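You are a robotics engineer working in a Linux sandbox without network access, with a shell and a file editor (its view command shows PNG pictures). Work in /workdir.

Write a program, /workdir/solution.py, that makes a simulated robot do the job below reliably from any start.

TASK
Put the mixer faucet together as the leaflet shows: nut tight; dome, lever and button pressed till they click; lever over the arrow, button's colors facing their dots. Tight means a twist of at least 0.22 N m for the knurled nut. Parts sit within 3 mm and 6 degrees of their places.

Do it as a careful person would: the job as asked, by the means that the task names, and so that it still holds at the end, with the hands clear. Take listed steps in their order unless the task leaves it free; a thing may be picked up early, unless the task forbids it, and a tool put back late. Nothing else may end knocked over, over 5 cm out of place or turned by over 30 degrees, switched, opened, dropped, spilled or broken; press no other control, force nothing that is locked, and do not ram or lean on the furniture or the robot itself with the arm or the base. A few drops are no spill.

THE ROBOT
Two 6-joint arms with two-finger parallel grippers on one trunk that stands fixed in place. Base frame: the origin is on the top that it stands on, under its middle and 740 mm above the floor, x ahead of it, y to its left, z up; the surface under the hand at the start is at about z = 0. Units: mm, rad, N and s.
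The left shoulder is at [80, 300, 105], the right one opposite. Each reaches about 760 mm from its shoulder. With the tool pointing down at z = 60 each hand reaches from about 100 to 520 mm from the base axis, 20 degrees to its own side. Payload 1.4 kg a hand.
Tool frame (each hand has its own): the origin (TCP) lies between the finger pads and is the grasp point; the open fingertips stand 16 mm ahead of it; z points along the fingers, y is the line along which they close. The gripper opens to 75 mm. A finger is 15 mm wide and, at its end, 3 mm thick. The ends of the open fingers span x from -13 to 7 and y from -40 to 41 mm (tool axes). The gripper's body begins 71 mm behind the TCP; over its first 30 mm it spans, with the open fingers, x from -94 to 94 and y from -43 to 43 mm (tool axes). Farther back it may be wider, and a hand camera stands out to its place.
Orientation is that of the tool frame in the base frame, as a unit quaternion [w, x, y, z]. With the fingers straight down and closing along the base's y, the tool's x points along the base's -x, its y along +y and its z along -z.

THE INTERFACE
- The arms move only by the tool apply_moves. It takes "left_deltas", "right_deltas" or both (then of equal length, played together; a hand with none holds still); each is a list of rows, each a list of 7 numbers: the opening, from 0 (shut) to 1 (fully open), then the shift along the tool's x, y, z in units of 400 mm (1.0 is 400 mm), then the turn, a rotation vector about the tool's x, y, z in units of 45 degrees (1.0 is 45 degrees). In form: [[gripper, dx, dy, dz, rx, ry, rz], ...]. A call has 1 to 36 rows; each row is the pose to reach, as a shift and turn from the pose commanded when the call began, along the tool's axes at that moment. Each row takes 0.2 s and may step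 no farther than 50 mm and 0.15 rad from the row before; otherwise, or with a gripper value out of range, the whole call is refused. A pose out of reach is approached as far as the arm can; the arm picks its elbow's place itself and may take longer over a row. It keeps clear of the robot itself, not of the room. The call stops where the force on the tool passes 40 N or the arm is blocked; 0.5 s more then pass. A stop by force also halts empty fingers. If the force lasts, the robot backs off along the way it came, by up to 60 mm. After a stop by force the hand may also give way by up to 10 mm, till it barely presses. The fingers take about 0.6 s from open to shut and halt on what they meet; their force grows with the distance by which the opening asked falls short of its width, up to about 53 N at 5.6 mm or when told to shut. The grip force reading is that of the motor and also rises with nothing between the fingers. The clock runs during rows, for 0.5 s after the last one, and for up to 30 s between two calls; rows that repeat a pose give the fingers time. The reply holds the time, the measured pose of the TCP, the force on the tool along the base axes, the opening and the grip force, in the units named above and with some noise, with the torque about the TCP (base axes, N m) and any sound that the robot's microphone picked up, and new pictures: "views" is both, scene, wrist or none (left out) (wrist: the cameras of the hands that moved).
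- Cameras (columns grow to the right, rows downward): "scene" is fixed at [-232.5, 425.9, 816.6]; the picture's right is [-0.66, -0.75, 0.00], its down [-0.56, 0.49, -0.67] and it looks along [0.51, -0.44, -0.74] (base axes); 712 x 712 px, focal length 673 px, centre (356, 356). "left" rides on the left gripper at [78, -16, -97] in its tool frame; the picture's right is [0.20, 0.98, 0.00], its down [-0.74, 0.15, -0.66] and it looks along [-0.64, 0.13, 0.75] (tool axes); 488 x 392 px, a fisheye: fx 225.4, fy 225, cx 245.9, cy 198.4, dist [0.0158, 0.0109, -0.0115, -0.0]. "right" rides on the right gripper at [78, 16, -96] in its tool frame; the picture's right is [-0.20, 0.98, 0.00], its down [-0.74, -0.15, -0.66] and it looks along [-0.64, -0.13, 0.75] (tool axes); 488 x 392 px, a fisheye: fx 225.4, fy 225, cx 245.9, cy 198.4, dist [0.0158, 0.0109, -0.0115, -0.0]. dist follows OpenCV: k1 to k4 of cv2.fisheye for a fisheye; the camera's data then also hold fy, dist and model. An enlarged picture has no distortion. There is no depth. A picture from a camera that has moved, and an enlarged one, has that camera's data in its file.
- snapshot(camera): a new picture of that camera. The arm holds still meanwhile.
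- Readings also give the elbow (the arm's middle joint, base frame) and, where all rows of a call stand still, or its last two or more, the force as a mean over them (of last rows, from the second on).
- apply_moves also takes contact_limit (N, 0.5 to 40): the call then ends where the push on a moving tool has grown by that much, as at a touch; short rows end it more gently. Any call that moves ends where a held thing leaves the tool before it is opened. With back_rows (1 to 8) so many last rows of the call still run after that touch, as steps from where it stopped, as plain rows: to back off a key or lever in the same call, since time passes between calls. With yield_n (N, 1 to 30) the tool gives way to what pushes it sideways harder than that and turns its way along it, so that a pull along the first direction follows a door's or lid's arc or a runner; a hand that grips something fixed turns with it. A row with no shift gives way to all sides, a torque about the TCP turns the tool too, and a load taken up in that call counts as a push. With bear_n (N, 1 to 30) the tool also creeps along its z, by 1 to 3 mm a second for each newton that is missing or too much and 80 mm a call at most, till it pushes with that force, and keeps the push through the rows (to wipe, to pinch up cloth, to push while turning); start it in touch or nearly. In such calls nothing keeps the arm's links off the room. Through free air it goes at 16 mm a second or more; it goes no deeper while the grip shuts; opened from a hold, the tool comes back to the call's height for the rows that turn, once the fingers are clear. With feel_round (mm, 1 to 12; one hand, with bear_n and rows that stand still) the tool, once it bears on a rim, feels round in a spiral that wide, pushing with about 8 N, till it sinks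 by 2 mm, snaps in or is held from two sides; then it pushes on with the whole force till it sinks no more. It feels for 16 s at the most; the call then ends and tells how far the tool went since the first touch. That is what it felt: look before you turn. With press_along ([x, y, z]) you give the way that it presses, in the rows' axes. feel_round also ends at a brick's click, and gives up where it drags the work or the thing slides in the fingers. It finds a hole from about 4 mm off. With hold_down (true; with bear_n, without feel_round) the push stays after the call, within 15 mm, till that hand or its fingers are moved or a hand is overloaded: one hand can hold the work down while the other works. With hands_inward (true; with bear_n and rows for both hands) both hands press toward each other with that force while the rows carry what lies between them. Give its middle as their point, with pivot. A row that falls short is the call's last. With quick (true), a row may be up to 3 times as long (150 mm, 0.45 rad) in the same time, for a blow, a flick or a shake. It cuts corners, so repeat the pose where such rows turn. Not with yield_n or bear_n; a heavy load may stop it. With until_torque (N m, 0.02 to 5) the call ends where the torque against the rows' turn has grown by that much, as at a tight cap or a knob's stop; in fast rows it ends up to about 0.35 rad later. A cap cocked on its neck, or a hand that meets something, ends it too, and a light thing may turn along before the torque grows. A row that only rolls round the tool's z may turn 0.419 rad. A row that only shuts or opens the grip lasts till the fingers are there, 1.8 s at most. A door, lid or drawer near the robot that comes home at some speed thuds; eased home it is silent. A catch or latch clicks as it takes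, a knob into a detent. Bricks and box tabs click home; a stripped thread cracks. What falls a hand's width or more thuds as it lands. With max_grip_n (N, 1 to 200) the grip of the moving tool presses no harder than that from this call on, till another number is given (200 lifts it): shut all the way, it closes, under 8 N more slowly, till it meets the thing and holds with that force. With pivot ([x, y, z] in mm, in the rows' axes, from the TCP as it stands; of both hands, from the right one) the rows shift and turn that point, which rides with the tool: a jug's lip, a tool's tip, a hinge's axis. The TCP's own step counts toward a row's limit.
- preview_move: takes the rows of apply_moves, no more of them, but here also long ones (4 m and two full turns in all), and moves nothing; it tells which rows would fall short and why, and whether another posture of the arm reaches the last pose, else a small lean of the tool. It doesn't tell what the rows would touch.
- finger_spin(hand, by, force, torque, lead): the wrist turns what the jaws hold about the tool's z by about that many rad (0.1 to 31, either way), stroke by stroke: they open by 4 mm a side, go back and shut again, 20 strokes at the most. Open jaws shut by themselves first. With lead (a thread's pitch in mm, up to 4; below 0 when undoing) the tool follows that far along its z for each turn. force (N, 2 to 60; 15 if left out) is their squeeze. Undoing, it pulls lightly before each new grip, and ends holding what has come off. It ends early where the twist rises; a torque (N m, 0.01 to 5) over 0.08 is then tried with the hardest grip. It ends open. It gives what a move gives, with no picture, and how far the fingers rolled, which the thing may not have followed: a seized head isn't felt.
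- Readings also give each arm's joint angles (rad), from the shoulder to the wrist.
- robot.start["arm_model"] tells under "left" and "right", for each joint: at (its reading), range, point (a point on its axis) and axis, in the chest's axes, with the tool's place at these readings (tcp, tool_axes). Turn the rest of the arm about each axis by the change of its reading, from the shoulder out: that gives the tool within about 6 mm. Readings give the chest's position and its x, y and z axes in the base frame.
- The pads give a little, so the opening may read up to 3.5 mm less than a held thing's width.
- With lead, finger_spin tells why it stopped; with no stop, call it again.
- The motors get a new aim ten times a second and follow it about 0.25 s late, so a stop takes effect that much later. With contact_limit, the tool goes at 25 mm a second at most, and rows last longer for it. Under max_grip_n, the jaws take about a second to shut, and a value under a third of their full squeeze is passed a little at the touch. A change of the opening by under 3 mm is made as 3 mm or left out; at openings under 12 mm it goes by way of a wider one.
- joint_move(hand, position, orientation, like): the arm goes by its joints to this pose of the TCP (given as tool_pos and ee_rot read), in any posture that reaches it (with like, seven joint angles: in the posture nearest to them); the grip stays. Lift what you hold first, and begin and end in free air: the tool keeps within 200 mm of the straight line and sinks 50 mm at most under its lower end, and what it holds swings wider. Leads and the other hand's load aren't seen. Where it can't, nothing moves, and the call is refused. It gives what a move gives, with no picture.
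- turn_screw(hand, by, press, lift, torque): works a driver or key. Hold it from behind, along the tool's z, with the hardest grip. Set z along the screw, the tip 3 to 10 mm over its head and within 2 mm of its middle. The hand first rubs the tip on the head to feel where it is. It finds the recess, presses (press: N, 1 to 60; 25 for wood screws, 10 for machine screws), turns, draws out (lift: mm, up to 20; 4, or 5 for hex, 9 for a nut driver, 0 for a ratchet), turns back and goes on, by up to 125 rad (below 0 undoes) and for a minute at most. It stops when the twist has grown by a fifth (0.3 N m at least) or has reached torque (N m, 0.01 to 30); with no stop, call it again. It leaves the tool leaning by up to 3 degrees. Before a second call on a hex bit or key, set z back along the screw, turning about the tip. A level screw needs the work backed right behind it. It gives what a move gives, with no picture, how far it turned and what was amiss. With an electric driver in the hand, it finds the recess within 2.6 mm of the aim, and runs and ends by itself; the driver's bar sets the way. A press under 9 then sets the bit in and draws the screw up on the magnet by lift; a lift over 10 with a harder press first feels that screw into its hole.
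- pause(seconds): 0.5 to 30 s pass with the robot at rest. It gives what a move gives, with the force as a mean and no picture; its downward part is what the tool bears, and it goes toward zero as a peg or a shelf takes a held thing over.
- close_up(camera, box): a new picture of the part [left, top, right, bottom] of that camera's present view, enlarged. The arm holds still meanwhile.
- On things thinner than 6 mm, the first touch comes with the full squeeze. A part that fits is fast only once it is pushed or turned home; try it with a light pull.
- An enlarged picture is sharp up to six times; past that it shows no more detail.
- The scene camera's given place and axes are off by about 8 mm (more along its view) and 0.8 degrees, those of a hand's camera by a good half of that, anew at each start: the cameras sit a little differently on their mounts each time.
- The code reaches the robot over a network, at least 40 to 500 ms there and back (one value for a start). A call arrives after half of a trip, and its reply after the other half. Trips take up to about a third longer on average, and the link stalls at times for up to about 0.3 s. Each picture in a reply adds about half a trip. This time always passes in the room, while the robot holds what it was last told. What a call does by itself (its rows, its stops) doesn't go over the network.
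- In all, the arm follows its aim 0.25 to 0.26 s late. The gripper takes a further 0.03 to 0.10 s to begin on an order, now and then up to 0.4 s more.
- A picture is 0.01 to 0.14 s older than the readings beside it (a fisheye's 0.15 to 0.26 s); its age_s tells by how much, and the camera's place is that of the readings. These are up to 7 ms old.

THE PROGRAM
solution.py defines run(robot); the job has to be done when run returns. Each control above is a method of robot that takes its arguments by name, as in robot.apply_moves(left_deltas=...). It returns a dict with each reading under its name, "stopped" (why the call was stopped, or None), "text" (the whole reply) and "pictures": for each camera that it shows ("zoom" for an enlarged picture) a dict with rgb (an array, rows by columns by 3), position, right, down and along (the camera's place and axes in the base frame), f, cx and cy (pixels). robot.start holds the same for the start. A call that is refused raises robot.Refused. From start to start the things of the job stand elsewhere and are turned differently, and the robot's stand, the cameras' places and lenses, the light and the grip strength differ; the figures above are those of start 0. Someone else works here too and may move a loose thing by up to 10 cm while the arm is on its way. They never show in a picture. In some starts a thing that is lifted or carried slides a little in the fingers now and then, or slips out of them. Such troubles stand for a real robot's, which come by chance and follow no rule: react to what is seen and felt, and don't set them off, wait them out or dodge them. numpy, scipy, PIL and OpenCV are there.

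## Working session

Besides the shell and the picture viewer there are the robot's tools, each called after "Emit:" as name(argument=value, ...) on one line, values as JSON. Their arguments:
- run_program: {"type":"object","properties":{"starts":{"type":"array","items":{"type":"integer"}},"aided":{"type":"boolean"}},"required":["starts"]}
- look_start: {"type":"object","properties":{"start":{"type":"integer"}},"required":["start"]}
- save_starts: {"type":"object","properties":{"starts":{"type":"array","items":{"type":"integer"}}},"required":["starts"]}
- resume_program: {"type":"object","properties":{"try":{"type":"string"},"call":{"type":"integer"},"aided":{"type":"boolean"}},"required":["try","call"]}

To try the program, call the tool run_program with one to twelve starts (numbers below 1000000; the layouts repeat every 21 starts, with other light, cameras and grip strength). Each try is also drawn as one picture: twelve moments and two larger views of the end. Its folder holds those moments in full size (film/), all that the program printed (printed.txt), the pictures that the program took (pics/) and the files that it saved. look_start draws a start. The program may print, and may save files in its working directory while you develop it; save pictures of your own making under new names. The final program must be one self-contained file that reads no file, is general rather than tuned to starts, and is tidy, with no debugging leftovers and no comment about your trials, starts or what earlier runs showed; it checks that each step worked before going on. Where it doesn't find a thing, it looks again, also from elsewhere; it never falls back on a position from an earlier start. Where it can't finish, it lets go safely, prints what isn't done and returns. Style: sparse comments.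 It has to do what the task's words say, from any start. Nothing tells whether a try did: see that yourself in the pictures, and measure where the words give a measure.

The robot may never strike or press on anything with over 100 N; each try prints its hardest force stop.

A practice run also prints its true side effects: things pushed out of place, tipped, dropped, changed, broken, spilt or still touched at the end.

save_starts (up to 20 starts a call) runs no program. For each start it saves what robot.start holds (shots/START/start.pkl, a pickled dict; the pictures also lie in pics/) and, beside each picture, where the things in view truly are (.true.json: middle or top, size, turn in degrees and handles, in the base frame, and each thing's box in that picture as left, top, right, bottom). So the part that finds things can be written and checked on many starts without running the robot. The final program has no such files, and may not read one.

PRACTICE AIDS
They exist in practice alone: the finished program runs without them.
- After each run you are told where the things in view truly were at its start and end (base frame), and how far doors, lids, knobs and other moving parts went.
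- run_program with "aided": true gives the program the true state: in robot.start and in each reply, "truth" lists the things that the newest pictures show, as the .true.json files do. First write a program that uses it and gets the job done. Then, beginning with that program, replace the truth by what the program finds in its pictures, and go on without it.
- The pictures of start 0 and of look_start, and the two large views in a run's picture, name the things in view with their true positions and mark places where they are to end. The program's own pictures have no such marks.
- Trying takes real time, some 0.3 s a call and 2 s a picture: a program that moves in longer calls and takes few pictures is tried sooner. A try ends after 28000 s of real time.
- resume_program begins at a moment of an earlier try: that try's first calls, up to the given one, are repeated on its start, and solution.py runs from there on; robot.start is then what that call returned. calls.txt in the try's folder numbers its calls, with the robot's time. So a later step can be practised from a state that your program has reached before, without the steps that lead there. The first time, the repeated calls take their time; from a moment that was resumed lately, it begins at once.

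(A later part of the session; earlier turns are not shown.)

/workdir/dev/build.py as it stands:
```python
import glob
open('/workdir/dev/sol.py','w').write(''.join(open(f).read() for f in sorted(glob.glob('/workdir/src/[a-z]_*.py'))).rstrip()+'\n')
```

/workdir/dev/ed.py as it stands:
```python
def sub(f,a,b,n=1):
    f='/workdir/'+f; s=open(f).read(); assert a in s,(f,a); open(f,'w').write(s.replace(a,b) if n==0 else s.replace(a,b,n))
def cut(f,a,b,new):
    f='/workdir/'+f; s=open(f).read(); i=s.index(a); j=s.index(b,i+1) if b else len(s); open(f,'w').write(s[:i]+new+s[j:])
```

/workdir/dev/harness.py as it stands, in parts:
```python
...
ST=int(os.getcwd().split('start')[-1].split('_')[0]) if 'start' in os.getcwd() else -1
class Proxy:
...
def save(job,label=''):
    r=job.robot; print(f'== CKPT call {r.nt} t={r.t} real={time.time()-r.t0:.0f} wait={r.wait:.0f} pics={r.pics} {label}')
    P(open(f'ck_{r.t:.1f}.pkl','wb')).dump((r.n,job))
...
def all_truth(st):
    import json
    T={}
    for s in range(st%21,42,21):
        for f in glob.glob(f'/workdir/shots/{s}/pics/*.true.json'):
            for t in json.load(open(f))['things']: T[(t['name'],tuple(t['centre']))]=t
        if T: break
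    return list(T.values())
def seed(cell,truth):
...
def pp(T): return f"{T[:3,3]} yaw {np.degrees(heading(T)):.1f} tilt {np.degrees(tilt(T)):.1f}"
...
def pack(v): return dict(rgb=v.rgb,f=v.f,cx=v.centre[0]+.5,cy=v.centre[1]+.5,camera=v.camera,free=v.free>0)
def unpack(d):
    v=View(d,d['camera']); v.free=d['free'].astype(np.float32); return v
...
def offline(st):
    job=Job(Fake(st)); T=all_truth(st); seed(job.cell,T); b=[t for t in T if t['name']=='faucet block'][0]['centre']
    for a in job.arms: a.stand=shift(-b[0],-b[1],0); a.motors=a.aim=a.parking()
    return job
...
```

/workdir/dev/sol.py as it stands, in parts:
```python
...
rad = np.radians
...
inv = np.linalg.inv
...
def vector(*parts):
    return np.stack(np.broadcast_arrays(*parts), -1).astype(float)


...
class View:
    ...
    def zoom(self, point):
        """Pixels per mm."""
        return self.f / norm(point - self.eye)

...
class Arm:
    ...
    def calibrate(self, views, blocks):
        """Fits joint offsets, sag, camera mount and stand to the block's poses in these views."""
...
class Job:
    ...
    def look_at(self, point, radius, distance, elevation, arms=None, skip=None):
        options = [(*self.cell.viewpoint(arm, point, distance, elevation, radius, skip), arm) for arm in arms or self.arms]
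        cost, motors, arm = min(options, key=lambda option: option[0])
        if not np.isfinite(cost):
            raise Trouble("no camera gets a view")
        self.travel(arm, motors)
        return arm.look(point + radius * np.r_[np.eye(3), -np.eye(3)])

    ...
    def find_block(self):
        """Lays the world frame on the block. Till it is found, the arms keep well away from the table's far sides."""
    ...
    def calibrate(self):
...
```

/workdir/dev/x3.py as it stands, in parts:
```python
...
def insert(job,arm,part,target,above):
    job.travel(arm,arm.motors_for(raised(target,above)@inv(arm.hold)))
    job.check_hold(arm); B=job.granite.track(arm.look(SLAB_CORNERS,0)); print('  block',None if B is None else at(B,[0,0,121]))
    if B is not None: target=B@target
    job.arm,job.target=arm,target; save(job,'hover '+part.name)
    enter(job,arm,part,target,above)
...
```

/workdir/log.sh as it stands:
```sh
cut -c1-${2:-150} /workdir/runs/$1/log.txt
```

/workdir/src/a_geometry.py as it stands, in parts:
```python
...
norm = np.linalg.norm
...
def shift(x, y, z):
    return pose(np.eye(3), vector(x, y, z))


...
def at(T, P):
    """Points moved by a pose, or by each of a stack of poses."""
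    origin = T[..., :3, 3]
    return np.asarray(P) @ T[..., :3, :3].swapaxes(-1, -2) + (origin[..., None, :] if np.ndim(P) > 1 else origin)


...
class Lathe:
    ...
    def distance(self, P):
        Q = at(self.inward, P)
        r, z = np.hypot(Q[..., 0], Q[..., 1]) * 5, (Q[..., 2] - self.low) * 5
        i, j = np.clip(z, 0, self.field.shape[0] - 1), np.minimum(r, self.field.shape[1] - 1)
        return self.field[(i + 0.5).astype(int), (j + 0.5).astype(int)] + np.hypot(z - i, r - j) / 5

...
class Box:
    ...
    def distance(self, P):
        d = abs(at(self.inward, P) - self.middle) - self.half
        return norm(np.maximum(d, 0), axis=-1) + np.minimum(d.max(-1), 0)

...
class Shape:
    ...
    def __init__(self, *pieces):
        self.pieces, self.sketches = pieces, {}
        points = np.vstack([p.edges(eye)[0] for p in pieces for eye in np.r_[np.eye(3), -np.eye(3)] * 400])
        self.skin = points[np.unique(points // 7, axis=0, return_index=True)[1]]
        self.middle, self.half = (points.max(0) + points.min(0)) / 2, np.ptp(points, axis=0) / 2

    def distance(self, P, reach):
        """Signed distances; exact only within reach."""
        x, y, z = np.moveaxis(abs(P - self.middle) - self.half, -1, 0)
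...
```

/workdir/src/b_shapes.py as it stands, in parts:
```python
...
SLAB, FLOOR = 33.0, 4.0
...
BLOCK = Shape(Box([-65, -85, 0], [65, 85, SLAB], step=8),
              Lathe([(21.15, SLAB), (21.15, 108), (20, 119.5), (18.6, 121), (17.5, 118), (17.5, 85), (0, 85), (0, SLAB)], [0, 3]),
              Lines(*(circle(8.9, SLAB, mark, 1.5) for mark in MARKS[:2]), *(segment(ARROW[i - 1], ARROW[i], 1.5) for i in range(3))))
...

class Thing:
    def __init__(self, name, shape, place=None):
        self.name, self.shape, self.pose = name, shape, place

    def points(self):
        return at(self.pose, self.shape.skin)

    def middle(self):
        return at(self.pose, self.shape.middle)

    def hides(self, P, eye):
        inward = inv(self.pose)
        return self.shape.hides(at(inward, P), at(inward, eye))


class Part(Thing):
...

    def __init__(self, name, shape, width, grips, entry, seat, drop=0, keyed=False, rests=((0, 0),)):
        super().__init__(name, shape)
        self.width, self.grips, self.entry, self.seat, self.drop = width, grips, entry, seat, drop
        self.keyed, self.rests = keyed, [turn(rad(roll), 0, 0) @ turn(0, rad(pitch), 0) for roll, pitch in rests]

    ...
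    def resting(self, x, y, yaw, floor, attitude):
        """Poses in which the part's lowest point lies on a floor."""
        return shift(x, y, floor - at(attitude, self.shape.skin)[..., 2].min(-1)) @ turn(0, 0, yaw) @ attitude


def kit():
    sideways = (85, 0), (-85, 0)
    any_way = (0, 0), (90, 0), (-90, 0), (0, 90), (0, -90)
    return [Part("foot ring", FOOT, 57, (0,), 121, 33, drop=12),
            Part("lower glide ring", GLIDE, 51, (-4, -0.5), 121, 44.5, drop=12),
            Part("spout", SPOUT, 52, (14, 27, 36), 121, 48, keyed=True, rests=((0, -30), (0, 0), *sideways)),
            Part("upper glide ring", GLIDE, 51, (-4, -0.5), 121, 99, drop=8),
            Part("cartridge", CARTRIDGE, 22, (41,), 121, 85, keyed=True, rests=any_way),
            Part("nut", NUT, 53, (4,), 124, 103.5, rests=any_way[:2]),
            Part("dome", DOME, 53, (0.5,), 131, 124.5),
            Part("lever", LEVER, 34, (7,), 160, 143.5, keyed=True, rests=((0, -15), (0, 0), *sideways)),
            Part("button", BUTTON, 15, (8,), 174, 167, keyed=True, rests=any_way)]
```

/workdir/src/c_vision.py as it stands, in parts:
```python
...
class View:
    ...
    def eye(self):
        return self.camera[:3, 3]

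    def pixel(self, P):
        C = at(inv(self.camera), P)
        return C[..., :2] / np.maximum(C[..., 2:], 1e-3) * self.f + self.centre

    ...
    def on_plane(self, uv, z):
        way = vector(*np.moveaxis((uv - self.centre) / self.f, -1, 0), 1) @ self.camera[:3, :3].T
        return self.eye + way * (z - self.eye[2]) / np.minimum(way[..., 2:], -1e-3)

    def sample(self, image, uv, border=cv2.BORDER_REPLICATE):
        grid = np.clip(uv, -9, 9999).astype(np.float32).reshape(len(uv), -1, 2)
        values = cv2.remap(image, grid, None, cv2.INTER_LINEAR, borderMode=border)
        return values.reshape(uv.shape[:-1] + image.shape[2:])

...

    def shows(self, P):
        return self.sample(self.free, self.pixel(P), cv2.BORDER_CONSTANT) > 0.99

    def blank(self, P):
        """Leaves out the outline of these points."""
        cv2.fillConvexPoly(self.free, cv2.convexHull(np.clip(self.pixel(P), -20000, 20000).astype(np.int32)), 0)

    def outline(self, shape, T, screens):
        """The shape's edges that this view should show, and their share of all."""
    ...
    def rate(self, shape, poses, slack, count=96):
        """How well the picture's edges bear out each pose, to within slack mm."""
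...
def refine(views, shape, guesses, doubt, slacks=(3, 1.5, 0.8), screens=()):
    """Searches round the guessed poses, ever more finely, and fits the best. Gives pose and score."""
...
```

View /tmp/m1.png

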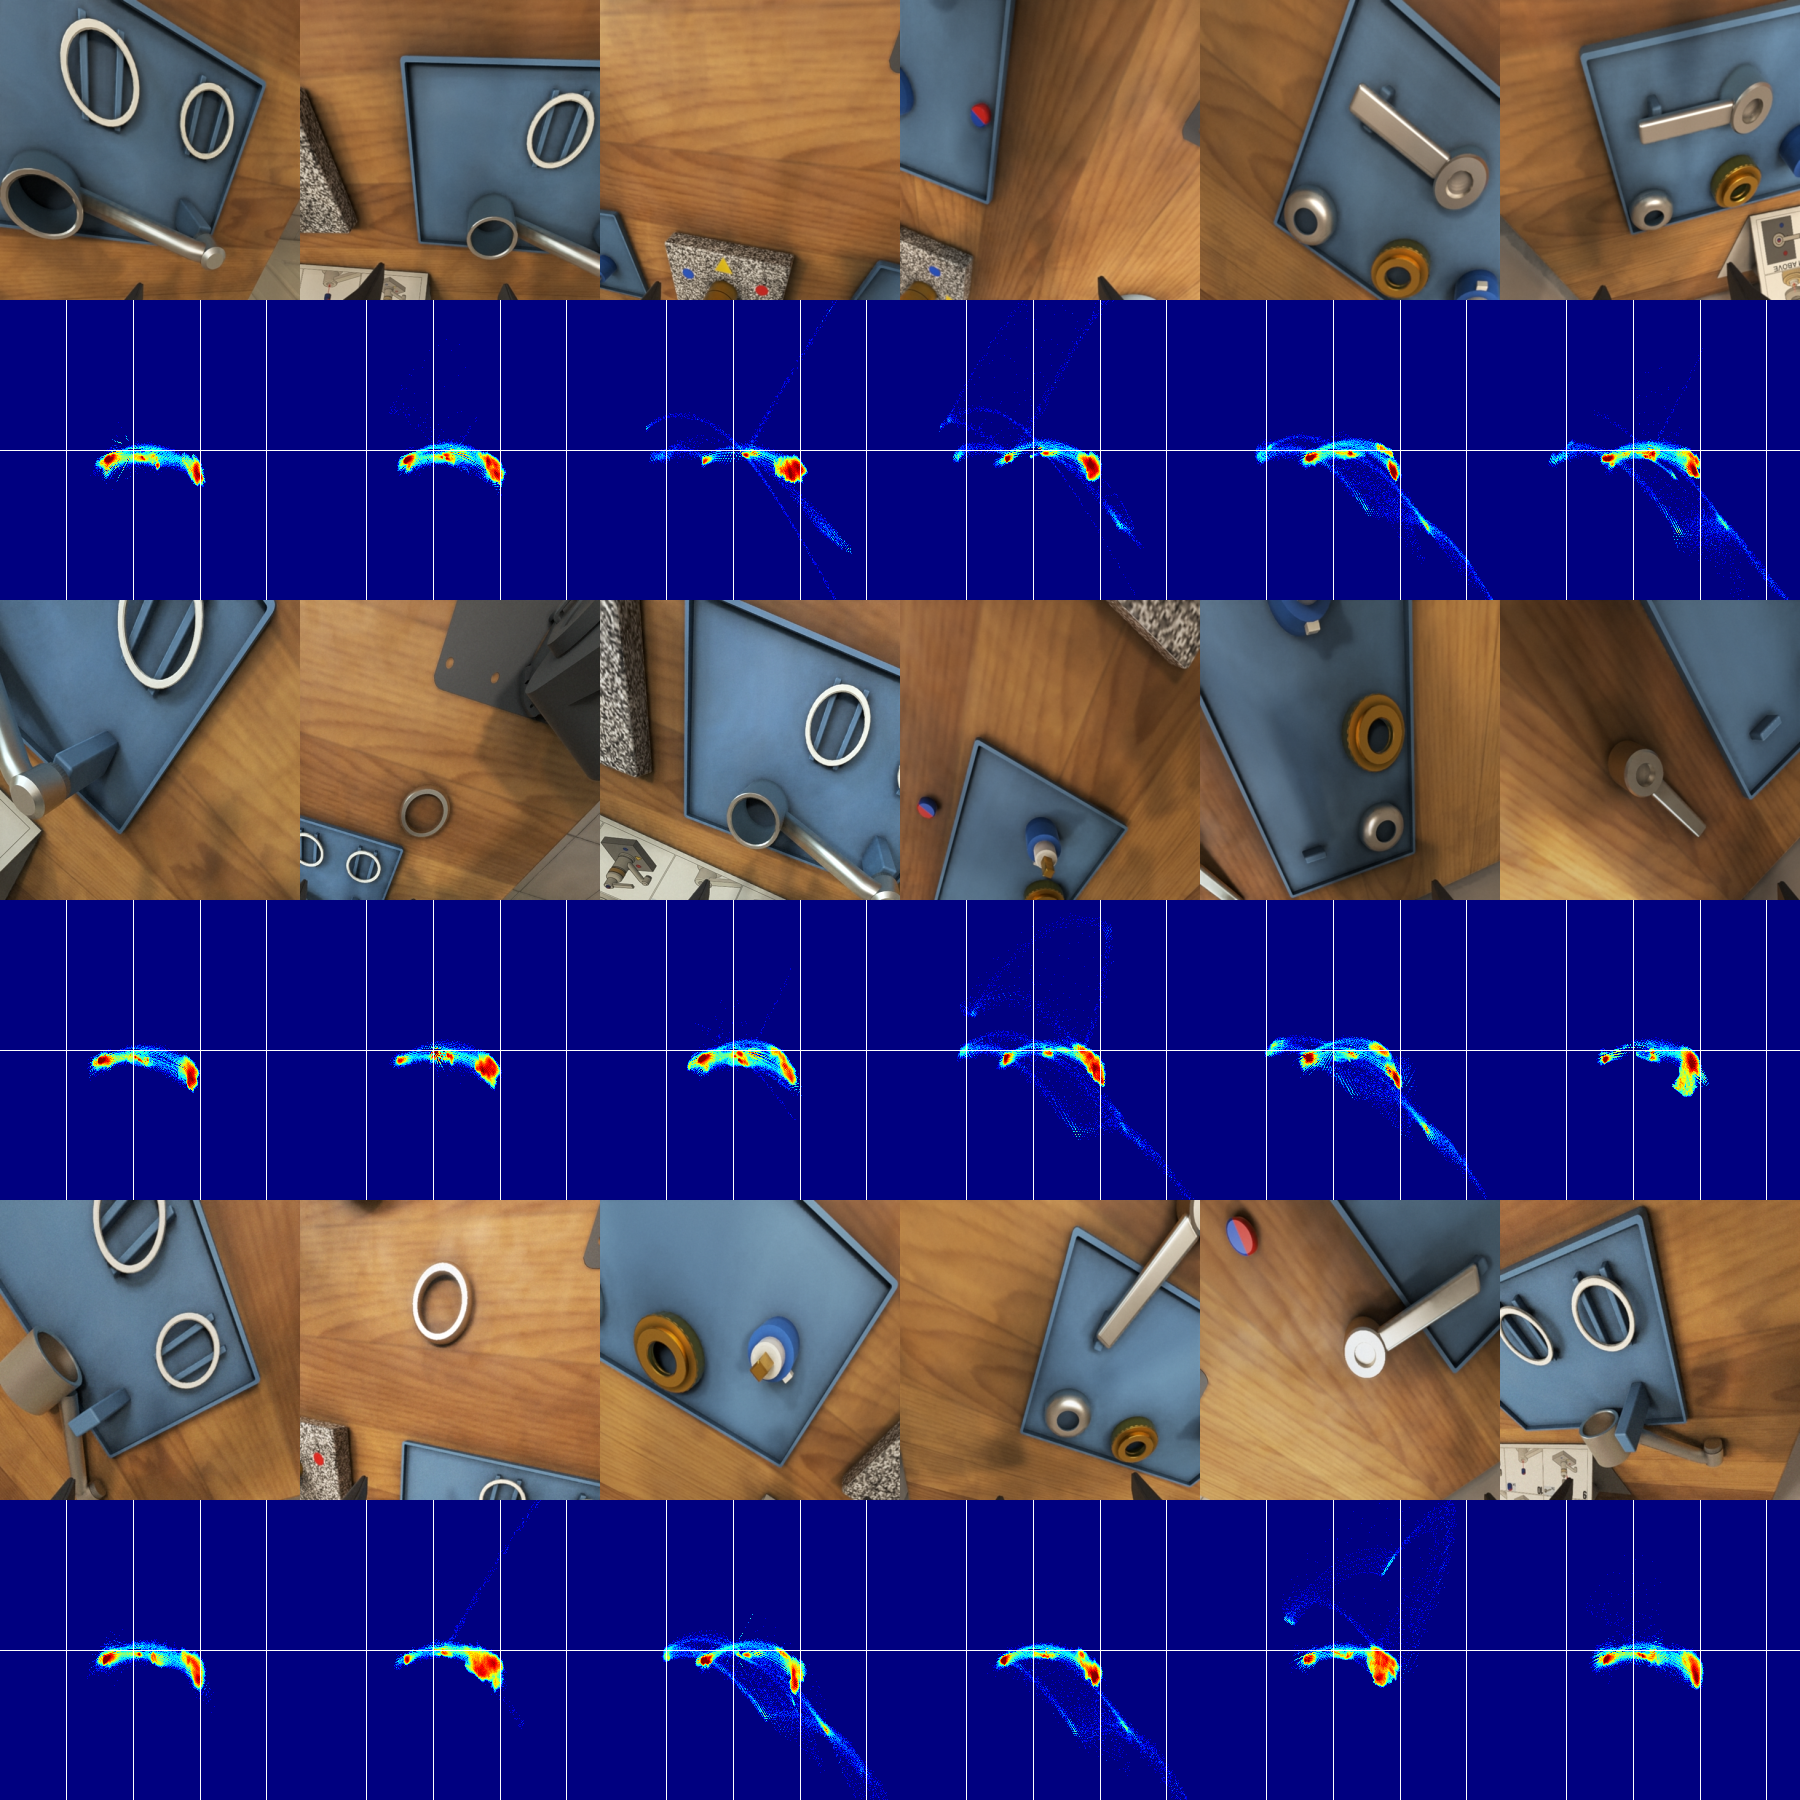

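```bash
cd /workdir/dev; cat > /tmp/e.py <<'E'
import sys; sys.path.insert(0,'/workdir/dev')
from ed import *
sub('src/a_geometry.py','''        self.middle, self.half = (points.max(0) + points.min(0)) / 2, np.ptp(points, axis=0) / 2
''','''        self.middle, self.half = (points.max(0) + points.min(0)) / 2, np.ptp(points, axis=0) / 2
        points = self.middle + self.half * np.random.default_rng(0).uniform(-1, 1, (3000, 3))
        self.flesh = points[self.distance(points, 1) < -0.7][:32]
''')
sub('src/b_shapes.py','''

class Thing:''','''
# Colours as log(R / B) and log(G / sqrt(R B)), then how far each may stray.
PALE, BRASS, BLUE = (0.27, 0.02, 0.33, 0.2), (1.7, 0.35, 0.6, 0.3), (-1.1, -0.02, 0.42, 0.2)
RED, SLATE = (1.0, -0.5, 0.8, 0.36), (-0.45, 0.04, 0.33, 0.2)


class Thing:''')
sub('src/b_shapes.py','keyed=False, rests=((0, 0),)):','keyed=False, rests=((0, 0),), colour=PALE):')
sub('src/b_shapes.py','self.keyed, self.rests = keyed, [','self.keyed, self.colour = keyed, colour\n        self.rests = [')
sub('src/b_shapes.py','121, 85, keyed=True, rests=any_way','121, 85, keyed=True, rests=any_way, colour=BLUE')
sub('src/b_shapes.py','rests=any_way[:2]','rests=any_way[:2], colour=BRASS')
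sub('src/b_shapes.py','167, keyed=True, rests=any_way','167, keyed=True, rests=any_way, colour=RED')
sub('src/c_vision.py','''        return self.eye + way * (z - self.eye[2]) / np.minimum(way[..., 2:], -1e-3)''','''        return self.eye + way * ((z - self.eye[2]) / np.minimum(way[..., 2], -1e-3))[..., None]''')
sub('src/c_vision.py','''    def shows(self, P):''','''    def likeness(self, colour):
        """How well each pixel has this colour."""
        r, g, b = np.moveaxis(np.log(cv2.GaussianBlur(self.rgb, (0, 0), 1.2) + np.float32(6)), -1, 0)
        return np.exp(-((r - b - colour[0]) / colour[2]) ** 4 - ((g - (r + b) / 2 - colour[1]) / colour[3]) ** 4) * self.free

    def share(self, likeness, P):
        return self.sample(likeness, self.pixel(P), cv2.BORDER_CONSTANT).mean(-1)

    def shows(self, P):''')
E
python3 /tmp/e.py; python3 build.py
cat > t3.py <<'E'
from harness import *
def load(run):
    st=int(run.split('start')[-1]); job=offline(st); d=pickle.load(open(f'/workdir/runs/{run}/tiles.pkl','rb'))
    V=[unpack(p) for p,_ in d]
    for v in V: v.blank(BLOCK.skin[BLOCK.skin[:,2]<34]); v.blank(BLOCK.skin[BLOCK.skin[:,2]>34])
    return job,V
def sightings(c,view,part,n=30000):
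    like=view.likeness(part.colour); uv=np.argwhere(cv2.erode(like,np.ones((3,3)))>0.5)[:,::-1]
    P=view.on_plane(uv,20); uv=uv[(abs(P[:,:2]-[-50,0])<[250,560]).all(1)&(norm(P-view.eye,axis=1)<520)]
    if len(uv)<10: return []
    n=min(n,len(uv)*(2+10*part.keyed)); out=[]
    for rest in part.rests:
        poses=part.resting(0,0,c.dice.uniform(0,2*np.pi,n),FLOOR,rest)
        anchors=at(poses,c.dice.choice(part.shape.flesh,(n,1)))[:,0]
        poses=shift(*(view.on_plane(c.dice.choice(uv,n),anchors[:,2])-anchors).T)@poses
        poses=poses[np.argsort(-view.rate(part.shape,poses,5,24)-.5*view.share(like,at(poses,part.shape.flesh[:10])))[:500]]
        out.append(poses)
    poses=np.concatenate(out); s=view.rate(part.shape,poses,4)+.5*view.share(like,at(poses,part.shape.flesh)); found=[]
    for _ in range(3):
        k=s.argmax(); near=norm(at(poses,part.shape.middle)-at(poses[k],part.shape.middle),axis=1)<25
        found.append((s[k],view,poses[near][np.argsort(-s[near])[:12]])); s=np.where(near,0,s)
    return found
if __name__=='__main__':
  for run in sys.argv[1:]:
    job,views=load(run); c=job.cell; c.trays=c.trays[:2]
    for p in job.parts[:3]+job.parts[4:]:
        t=time.time(); C=sorted([x for v in views[:9] for x in sightings(c,v,p)],key=lambda x:-x[0])[:6]; t1=time.time()-t; o=''
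        for r,v,G in C:
            T,s=refine([v],p.shape,G,[.08,.08,.1,2.5,2.5,3]); m=at(T,p.shape.middle)
            q=min(job.parts,key=lambda q:norm(q.middle()-m)); d=norm(q.middle()-m); P,_,sh=v.outline(p.shape,T,())
            o+=f" | {'OK' if q.shape is p.shape and d<14 else q.name[:5] if d<60 else '-'} {r*100:.0f} s{s*100:.0f} R{v.rate(p.shape,T[None],1.5)[0]*100:.0f} c{v.share(v.likeness(p.colour),at(T,p.shape.flesh))*100:.0f}"
        print(f'{p.name[:6]:6} {t1:.0f}s',o)
E
time python3 t3.py 028_start8 028_start11 028_start6
```

```text
foot r 5s  | OK 136 s72 R92 c83 | lower 128 s57 R75 c79 | upper 123 s59 R76 c63 | dome 119 s43 R76 c70 | upper 118 s66 R78 c81 | dome 105 s48 R62 c58
lower  2s  | foot  143 s80 R94 c100 | OK 139 s87 R92 c98 | OK 138 s89 R94 c97 | dome 134 s48 R79 c96 | OK 133 s95 R95 c97 | dome 131 s39 R73 c59
spout  9s  | OK 94 s77 R71 c58 | - 85 s37 R34 c86 | - 80 s39 R33 c100 | - 77 s35 R32 c90 | - 77 s35 R26 c89 | - 77 s38 R37 c94
cartri 4s  | OK 101 s85 R79 c36 | OK 99 s91 R79 c36 | cartr 80 s43 R50 c43 | OK 65 s90 R47 c40 | OK 64 s86 R28 c63 | OK 61 s86 R28 c51
nut    1s  | OK 129 s71 R89 c65 | OK 125 s70 R72 c77 | OK 121 s72 R89 c53 | OK 117 s69 R76 c52 | nut 64 s36 R46 c35 | nut 56 s34 R37 c52
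dome   1s  | OK 136 s64 R88 c98 | OK 126 s63 R76 c76 | foot  121 s61 R81 c62 | lower 104 s62 R57 c59 | upper 100 s57 R60 c71 | - 94 s43 R38 c97
lever  5s  | OK 125 s74 R87 c97 | - 121 s50 R57 c100 | - 112 s45 R56 c100 | - 111 s47 R53 c98 | - 107 s46 R56 c100 | - 105 s35 R61 c90
button 1s  | OK 127 s77 R94 c71 | OK 122 s75 R86 c63 | OK 117 s66 R86 c57 | - 75 s79 R62 c10 | OK 0 s82 R86 c73 | OK 0 s62 R87 c52
foot r 4s  | OK 137 s64 R80 c83 | dome 124 s37 R66 c75 | dome 116 s42 R59 c50 | upper 108 s57 R74 c61 | upper 105 s43 R80 c41 | lower 93 s75 R72 c46
lower  1s  | foot  145 s83 R89 c100 | dome 137 s45 R68 c91 | dome 133 s43 R68 c98 | OK 133 s75 R95 c88 | OK 121 s90 R90 c70 | OK 119 s97 R95 c74
spout  6s  | - 79 s42 R24 c95 | - 76 s42 R27 c83 | - 75 s54 R45 c43 | - 71 s40 R32 c76 | - 68 s41 R26 c70 | - 60 s38 R24 c52
cartri 2s  | OK 103 s86 R77 c47 | OK 64 s85 R39 c46 | cartr 60 s43 R38 c47 | cartr 59 s36 R30 c59 | cartr 56 s59 R36 c55 | cartr 50 s30 R25 c40
nut    1s  | OK 135 s78 R90 c80 | OK 119 s71 R76 c47 | OK 65 s62 R40 c24 | nut 59 s38 R44 c45 | nut 52 s46 R30 c29 | cartr 36 s43 R36 c3
dome   1s  | OK 140 s66 R77 c91 | OK 125 s64 R75 c77 | foot  113 s57 R65 c77 | lower 92 s66 R63 c32 | upper 92 s57 R68 c21 | - 79 s53 R34 c95
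lever  5s  | OK 111 s77 R82 c74 | - 88 s61 R54 c91 | spout 88 s46 R62 c57 | - 87 s53 R31 c89 | - 87 s55 R15 c87 | dome 86 s37 R40 c51
button 0s  | OK 97 s69 R78 c27 | OK 0 s75 R75 c24 | OK 0 s75 R75 c24
foot r 4s  | OK 127 s71 R82 c66 | lower 122 s59 R72 c57 | dome 120 s47 R67 c61 | dome 113 s43 R62 c55 | upper 105 s68 R64 c50 | upper 79 s55 R50 c49
lower  2s  | dome 139 s49 R76 c61 | OK 135 s88 R95 c91 | foot  133 s76 R92 c68 | OK 132 s87 R89 c87 | dome 130 s40 R65 c93 | OK 96 s80 R65 c65
spout  8s  | OK 79 s57 R58 c71 | - 78 s46 R29 c97 | - 74 s50 R19 c73 | - 71 s40 R14 c73 | - 70 s37 R24 c81 | - 70 s39 R19 c100
cartri 1s  | OK 96 s88 R74 c43 | cartr 51 s23 R27 c31 | cartr 49 s23 R23 c33 | OK 45 s42 R25 c14 | cartr 44 s52 R22 c30 | cartr 43 s37 R24 c39
nut    1s  | OK 131 s71 R89 c71 | OK 119 s73 R78 c59 | OK 112 s70 R72 c64 | nut 64 s41 R39 c53 | nut 57 s48 R47 c48 | nut 57 s38 R54 c59
dome   1s  | OK 131 s68 R78 c78 | OK 131 s65 R83 c73 | foot  112 s54 R71 c74 | upper 99 s39 R57 c59 | lower 97 s40 R70 c41 | - 83 s47 R32 c96
lever  5s  | - 116 s47 R65 c98 | - 114 s45 R69 c100 | OK 114 s67 R85 c67 | - 103 s52 R66 c99 | - 96 s67 R57 c95 | - 94 s37 R67 c97
button 1s  | OK 121 s76 R78 c67 | OK 106 s70 R88 c24 | OK 0 s78 R79 c69 | OK 0 s78 R79 c69 | OK 0 s66 R89 c18 | OK 0 s66 R89 c18
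real	1m47.162s
user	1m46.440s
sys	0m1.200s
```

```bash
cd /workdir/dev; cat > s1.py <<'E'
from harness import *
def run(robot):
    robot=Proxy(robot); job=Job(robot); job.find_block(); print('block',pp(inv(job.arms[0].stand)),robot.n); job.calibrate(); save(job,'calibrated')
    out=[]
    for x,y in [(30,-400),(-140,-400),(-140,-210),(30,-210),(-140,0),(30,210),(-140,210),(-140,400),(30,400)]:
            try: v=job.look_at(vector(x,y,10),170,340,rad(62))
            except Trouble as e: print(x,y,e); continue
            d=v.eye-[x,y,10]; print(x,y,'dist',norm(d).round(),'elev',np.degrees(np.arcsin(d[2]/norm(d))).round(),'zoom',round(v.zoom(vector(x,y,10)),2),robot.t)
            out.append((pack(v),robot.truth))
    pickle.dump(out,open('tiles.pkl','wb'))
    seed(job.cell,all_truth(ST)); out=[]; job.cell.trays=job.cell.trays[:2]
    for p in job.parts:
        if p.pose is None: continue
        try: v=job.look_at(p.middle(),norm(p.shape.half)+30,190,rad(50),None,p)
        except Trouble as e: print(p.name,e); continue
        d=v.eye-p.middle(); print(p.name,'dist',norm(d).round(),'elev',np.degrees(np.arcsin(d[2]/norm(d))).round(),'zoom',round(v.zoom(p.middle()),2),robot.t)
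        out.append((pack(v),p.name))
    pickle.dump(out,open('close.pkl','wb'))
E
```

```text
(no output)
```

Emit:
run_program(starts=[2,6,14,19], aided=true)

```text
start 2: the program ran to its end; ended at 249 s after 88 calls; force stops 0; side effects: none; picture: runs/029_start2/film.png
truly, at the start (base frame, mm): foot ring middle [294.0, 77.0, 10.0], turned -88.0 degrees; glide ring middle [288.0, 253.0, 15.0], turned -88.0 degrees; glide ring middle [157.0, 306.0, 2.0], turned -25.0 degrees; swivel spout middle [385.0, 150.0, 32.0], turned -81.0 degrees; valve cartridge middle [339.0, -323.0, 42.0], turned 143.0 degrees; knurled nut middle [357.0, -435.0, 18.0], turned -92.0 degrees; dome cover middle [354.0, -523.0, 13.0], turned -92.0 degrees; faucet lever middle [258.0, -447.0, 16.0], turned -23.0 degrees; hot and cold button middle [191.0, -450.0, 7.0], turned 81.0 degrees; parts tray middle [333.0, 167.0, 37.0], turned -88.0 degrees; parts tray middle [315.0, -434.0, 11.0], turned -92.0 degrees; faucet block middle [315.0, -163.0, 61.0], turned -90.0 degrees
truly, at the end (base frame, mm): foot ring middle [294.0, 77.0, 10.0], turned -88.0 degrees; glide ring middle [288.0, 253.0, 15.0], turned -88.0 degrees; glide ring middle [157.0, 306.0, 2.0], turned -25.0 degrees; swivel spout middle [385.0, 150.0, 32.0], turned -81.0 degrees; valve cartridge middle [339.0, -323.0, 42.0], turned 143.0 degrees; knurled nut middle [357.0, -435.0, 18.0], turned -92.0 degrees; dome cover middle [354.0, -523.0, 13.0], turned -92.0 degrees; faucet lever middle [258.0, -447.0, 16.0], turned -23.0 degrees; hot and cold button middle [191.0, -450.0, 7.0], turned 81.0 degrees; parts tray middle [315.0, -434.0, 11.0], turned -92.0 degrees; faucet block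 middle [315.0, -163.0, 61.0], turned -90.0 degrees; parts tray middle [333.0, 167.0, 37.0], turned -88.0 degrees; leaflet middle [559.0, -213.0, 133.0], turned -88.0 degrees

start 6: the program ran to its end; ended at 266 s after 90 calls; force stops 0; side effects: none; picture: runs/029_start6/film.png
truly, at the start (base frame, mm): foot ring middle [121.0, 91.0, 6.0], turned 37.0 degrees; glide ring middle [293.0, 283.0, 15.0], turned -90.0 degrees; glide ring middle [293.0, 195.0, 15.0], turned -90.0 degrees; swivel spout middle [441.0, 289.0, 27.0], turned 123.0 degrees; valve cartridge middle [316.0, -322.0, 42.0], turned 164.0 degrees; knurled nut middle [374.0, -400.0, 18.0], turned -87.0 degrees; dome cover middle [379.0, -488.0, 13.0], turned -87.0 degrees; faucet lever middle [246.0, -481.0, 17.0], turned 76.0 degrees; hot and cold button middle [195.0, -383.0, 7.0], turned 147.0 degrees; parts tray middle [335.0, 196.0, 37.0], turned -90.0 degrees; parts tray middle [332.0, -402.0, 11.0], turned -87.0 degrees; leaflet middle [559.0, -48.0, 133.0], turned -91.0 degrees; faucet block middle [315.0, -113.0, 61.0], turned -90.0 degrees
truly, at the end (base frame, mm): foot ring middle [121.0, 91.0, 6.0], turned 37.0 degrees; glide ring middle [293.0, 283.0, 15.0], turned -90.0 degrees; glide ring middle [293.0, 195.0, 15.0], turned -90.0 degrees; swivel spout middle [418.0, 238.0, 22.0], turned 88.0 degrees; valve cartridge middle [316.0, -322.0, 42.0], turned 164.0 degrees; knurled nut middle [374.0, -400.0, 18.0], turned -87.0 degrees; dome cover middle [379.0, -488.0, 13.0], turned -87.0 degrees; faucet lever middle [246.0, -481.0, 17.0], turned 76.0 degrees; hot and cold button middle [195.0, -383.0, 7.0], turned 147.0 degrees; parts tray middle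 [332.0, -402.0, 11.0], turned -87.0 degrees; parts tray middle [335.0, 196.0, 37.0], turned -90.0 degrees; faucet block middle [315.0, -113.0, 61.0], turned -90.0 degrees

start 14: the program ran to its end; ended at 240 s after 95 calls; force stops 0; side effects: none; picture: runs/029_start14/film.png
truly, at the start (base frame, mm): foot ring middle [206.0, 394.0, 6.0], turned 20.0 degrees; glide ring middle [259.0, 469.0, 15.0], turned -73.0 degrees; glide ring middle [285.0, 385.0, 15.0], turned -73.0 degrees; swivel spout middle [380.0, 422.0, 32.0], turned -171.0 degrees; valve cartridge middle [314.0, -161.0, 42.0], turned 86.0 degrees; knurled nut middle [370.0, -211.0, 18.0], turned -93.0 degrees; dome cover middle [370.0, -315.0, 13.0], turned 45.0 degrees; faucet lever middle [122.0, -91.0, 9.0], turned -140.0 degrees; hot and cold button middle [142.0, -178.0, 7.0], turned 3.0 degrees; parts tray middle [325.0, 398.0, 37.0], turned -73.0 degrees; parts tray middle [328.0, -208.0, 11.0], turned -93.0 degrees; faucet block middle [315.0, 87.0, 61.0], turned -90.0 degrees; leaflet middle [573.0, 119.0, 133.0], turned -86.0 degrees
truly, at the end (base frame, mm): foot ring middle [206.0, 394.0, 6.0], turned 20.0 degrees; glide ring middle [259.0, 469.0, 15.0], turned -73.0 degrees; glide ring middle [285.0, 385.0, 15.0], turned -73.0 degrees; swivel spout middle [380.0, 422.0, 32.0], turned -171.0 degrees; valve cartridge middle [314.0, -161.0, 42.0], turned 86.0 degrees; knurled nut middle [370.0, -211.0, 18.0], turned -93.0 degrees; dome cover middle [370.0, -315.0, 13.0], turned 45.0 degrees; faucet lever middle [122.0, -91.0, 9.0], turned -140.0 degrees; hot and cold button middle [142.0, -178.0, 7.0], turned 3.0 degrees; parts tray middle [328.0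, -208.0, 11.0], turned -93.0 degrees; parts tray middle [325.0, 398.0, 37.0], turned -73.0 degrees; faucet block middle [315.0, 87.0, 61.0], turned -90.0 degrees

start 19: the program ran to its end; ended at 256 s after 92 calls; force stops 0; side effects: none; picture: runs/029_start19/film.png
truly, at the start (base frame, mm): foot ring middle [147.0, 71.0, 6.0], turned 91.0 degrees; glide ring middle [281.0, 270.0, 15.0], turned -88.0 degrees; glide ring middle [284.0, 182.0, 15.0], turned -88.0 degrees; swivel spout middle [367.0, 200.0, 57.0], turned -178.0 degrees; valve cartridge middle [336.0, -295.0, 42.0], turned -77.0 degrees; knurled nut middle [378.0, -375.0, 18.0], turned -94.0 degrees; dome cover middle [371.0, -463.0, 13.0], turned -94.0 degrees; faucet lever middle [290.0, -452.0, 19.0], turned 24.0 degrees; hot and cold button middle [227.0, -345.0, 7.0], turned 120.0 degrees; parts tray middle [336.0, -372.0, 11.0], turned -94.0 degrees; parts tray middle [326.0, 183.0, 37.0], turned -88.0 degrees; faucet block middle [315.0, -113.0, 61.0], turned -90.0 degrees; leaflet middle [536.0, 9.0, 133.0], turned -88.0 degrees
truly, at the end (base frame, mm): foot ring middle [147.0, 71.0, 6.0], turned 91.0 degrees; glide ring middle [281.0, 270.0, 15.0], turned -88.0 degrees; glide ring middle [284.0, 182.0, 15.0], turned -88.0 degrees; swivel spout middle [367.0, 200.0, 57.0], turned -178.0 degrees; valve cartridge middle [336.0, -295.0, 42.0], turned -77.0 degrees; knurled nut middle [378.0, -375.0, 18.0], turned -94.0 degrees; dome cover middle [371.0, -463.0, 13.0], turned -94.0 degrees; faucet lever middle [290.0, -452.0, 19.0], turned 24.0 degrees; hot and cold button middle [227.0, -345.0, 7.0], turned 120.0 degrees; parts tray middle [336.0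, -372.0, 11.0], turned -94.0 degrees; faucet block middle [315.0, -113.0, 61.0], turned -90.0 degrees; parts tray middle [326.0, 183.0, 37.0], turned -88.0 degrees; leaflet middle [536.0, 9.0, 133.0], turned -88.0 degrees
```

```bash
cd /workdir; ./log.sh 029_start6 | tail -19;  ./log.sh 029_start2 | grep -i "no cam"; cat > dev/t1.py <<'E'
from harness import *
ims=[]
for r in sys.argv[2:]:
    d=pickle.load(open(f'/workdir/runs/{r}/{sys.argv[1]}.pkl','rb'))
    ims+=[cv2.resize(np.where(p['free'][...,None],p['rgb'],p['rgb']//2),(320,320),interpolation=cv2.INTER_AREA) for p,_ in d]
ims+=[ims[0]*0]*(-len(ims)%6)
cv2.imwrite('/tmp/m1.png',np.vstack([np.hstack(ims[i:i+6]) for i in range(0,len(ims),6)])[...,::-1])
E
cd dev; python3 t1.py tiles 029_start6 029_start2; cp /tmp/m1.png /tmp/m2.png;  python3 t1.py close 029_start6 029_start2
```

```text
== CKPT call 45 t=112.0 real=96 wait=77 pics=22 calibrated
30 -400 dist 326.0 elev 59.0 zoom 1.11 130.8
-140 -400 dist 323.0 elev 63.0 zoom 0.63 134.6
-140 -210 dist 331.0 elev 41.0 zoom 0.93 149.3
30 -210 dist 343.0 elev 63.0 zoom 0.98 163.2
-140 0 dist 326.0 elev 53.0 zoom 0.62 167.9
30 210 dist 337.0 elev 64.0 zoom 1.19 178.1
-140 210 dist 339.0 elev 62.0 zoom 0.96 194.0
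-140 400 dist 326.0 elev 51.0 zoom 1.0 201.9
30 400 dist 323.0 elev 58.0 zoom 0.99 213.8
foot ring dist 182.0 elev 50.0 zoom 2.51 221.2
lower glide ring dist 186.0 elev 50.0 zoom 2.17 226.9
spout dist 192.0 elev 49.0 zoom 1.21 232.7
upper glide ring dist 183.0 elev 52.0 zoom 2.42 239.2
cartridge dist 185.0 elev 50.0 zoom 2.52 250.8
nut dist 184.0 elev 50.0 zoom 2.58 254.0
dome dist 183.0 elev 48.0 zoom 2.48 257.8
lever dist 192.0 elev 50.0 zoom 1.81 261.2
button dist 190.0 elev 48.0 zoom 4.54 264.8
```

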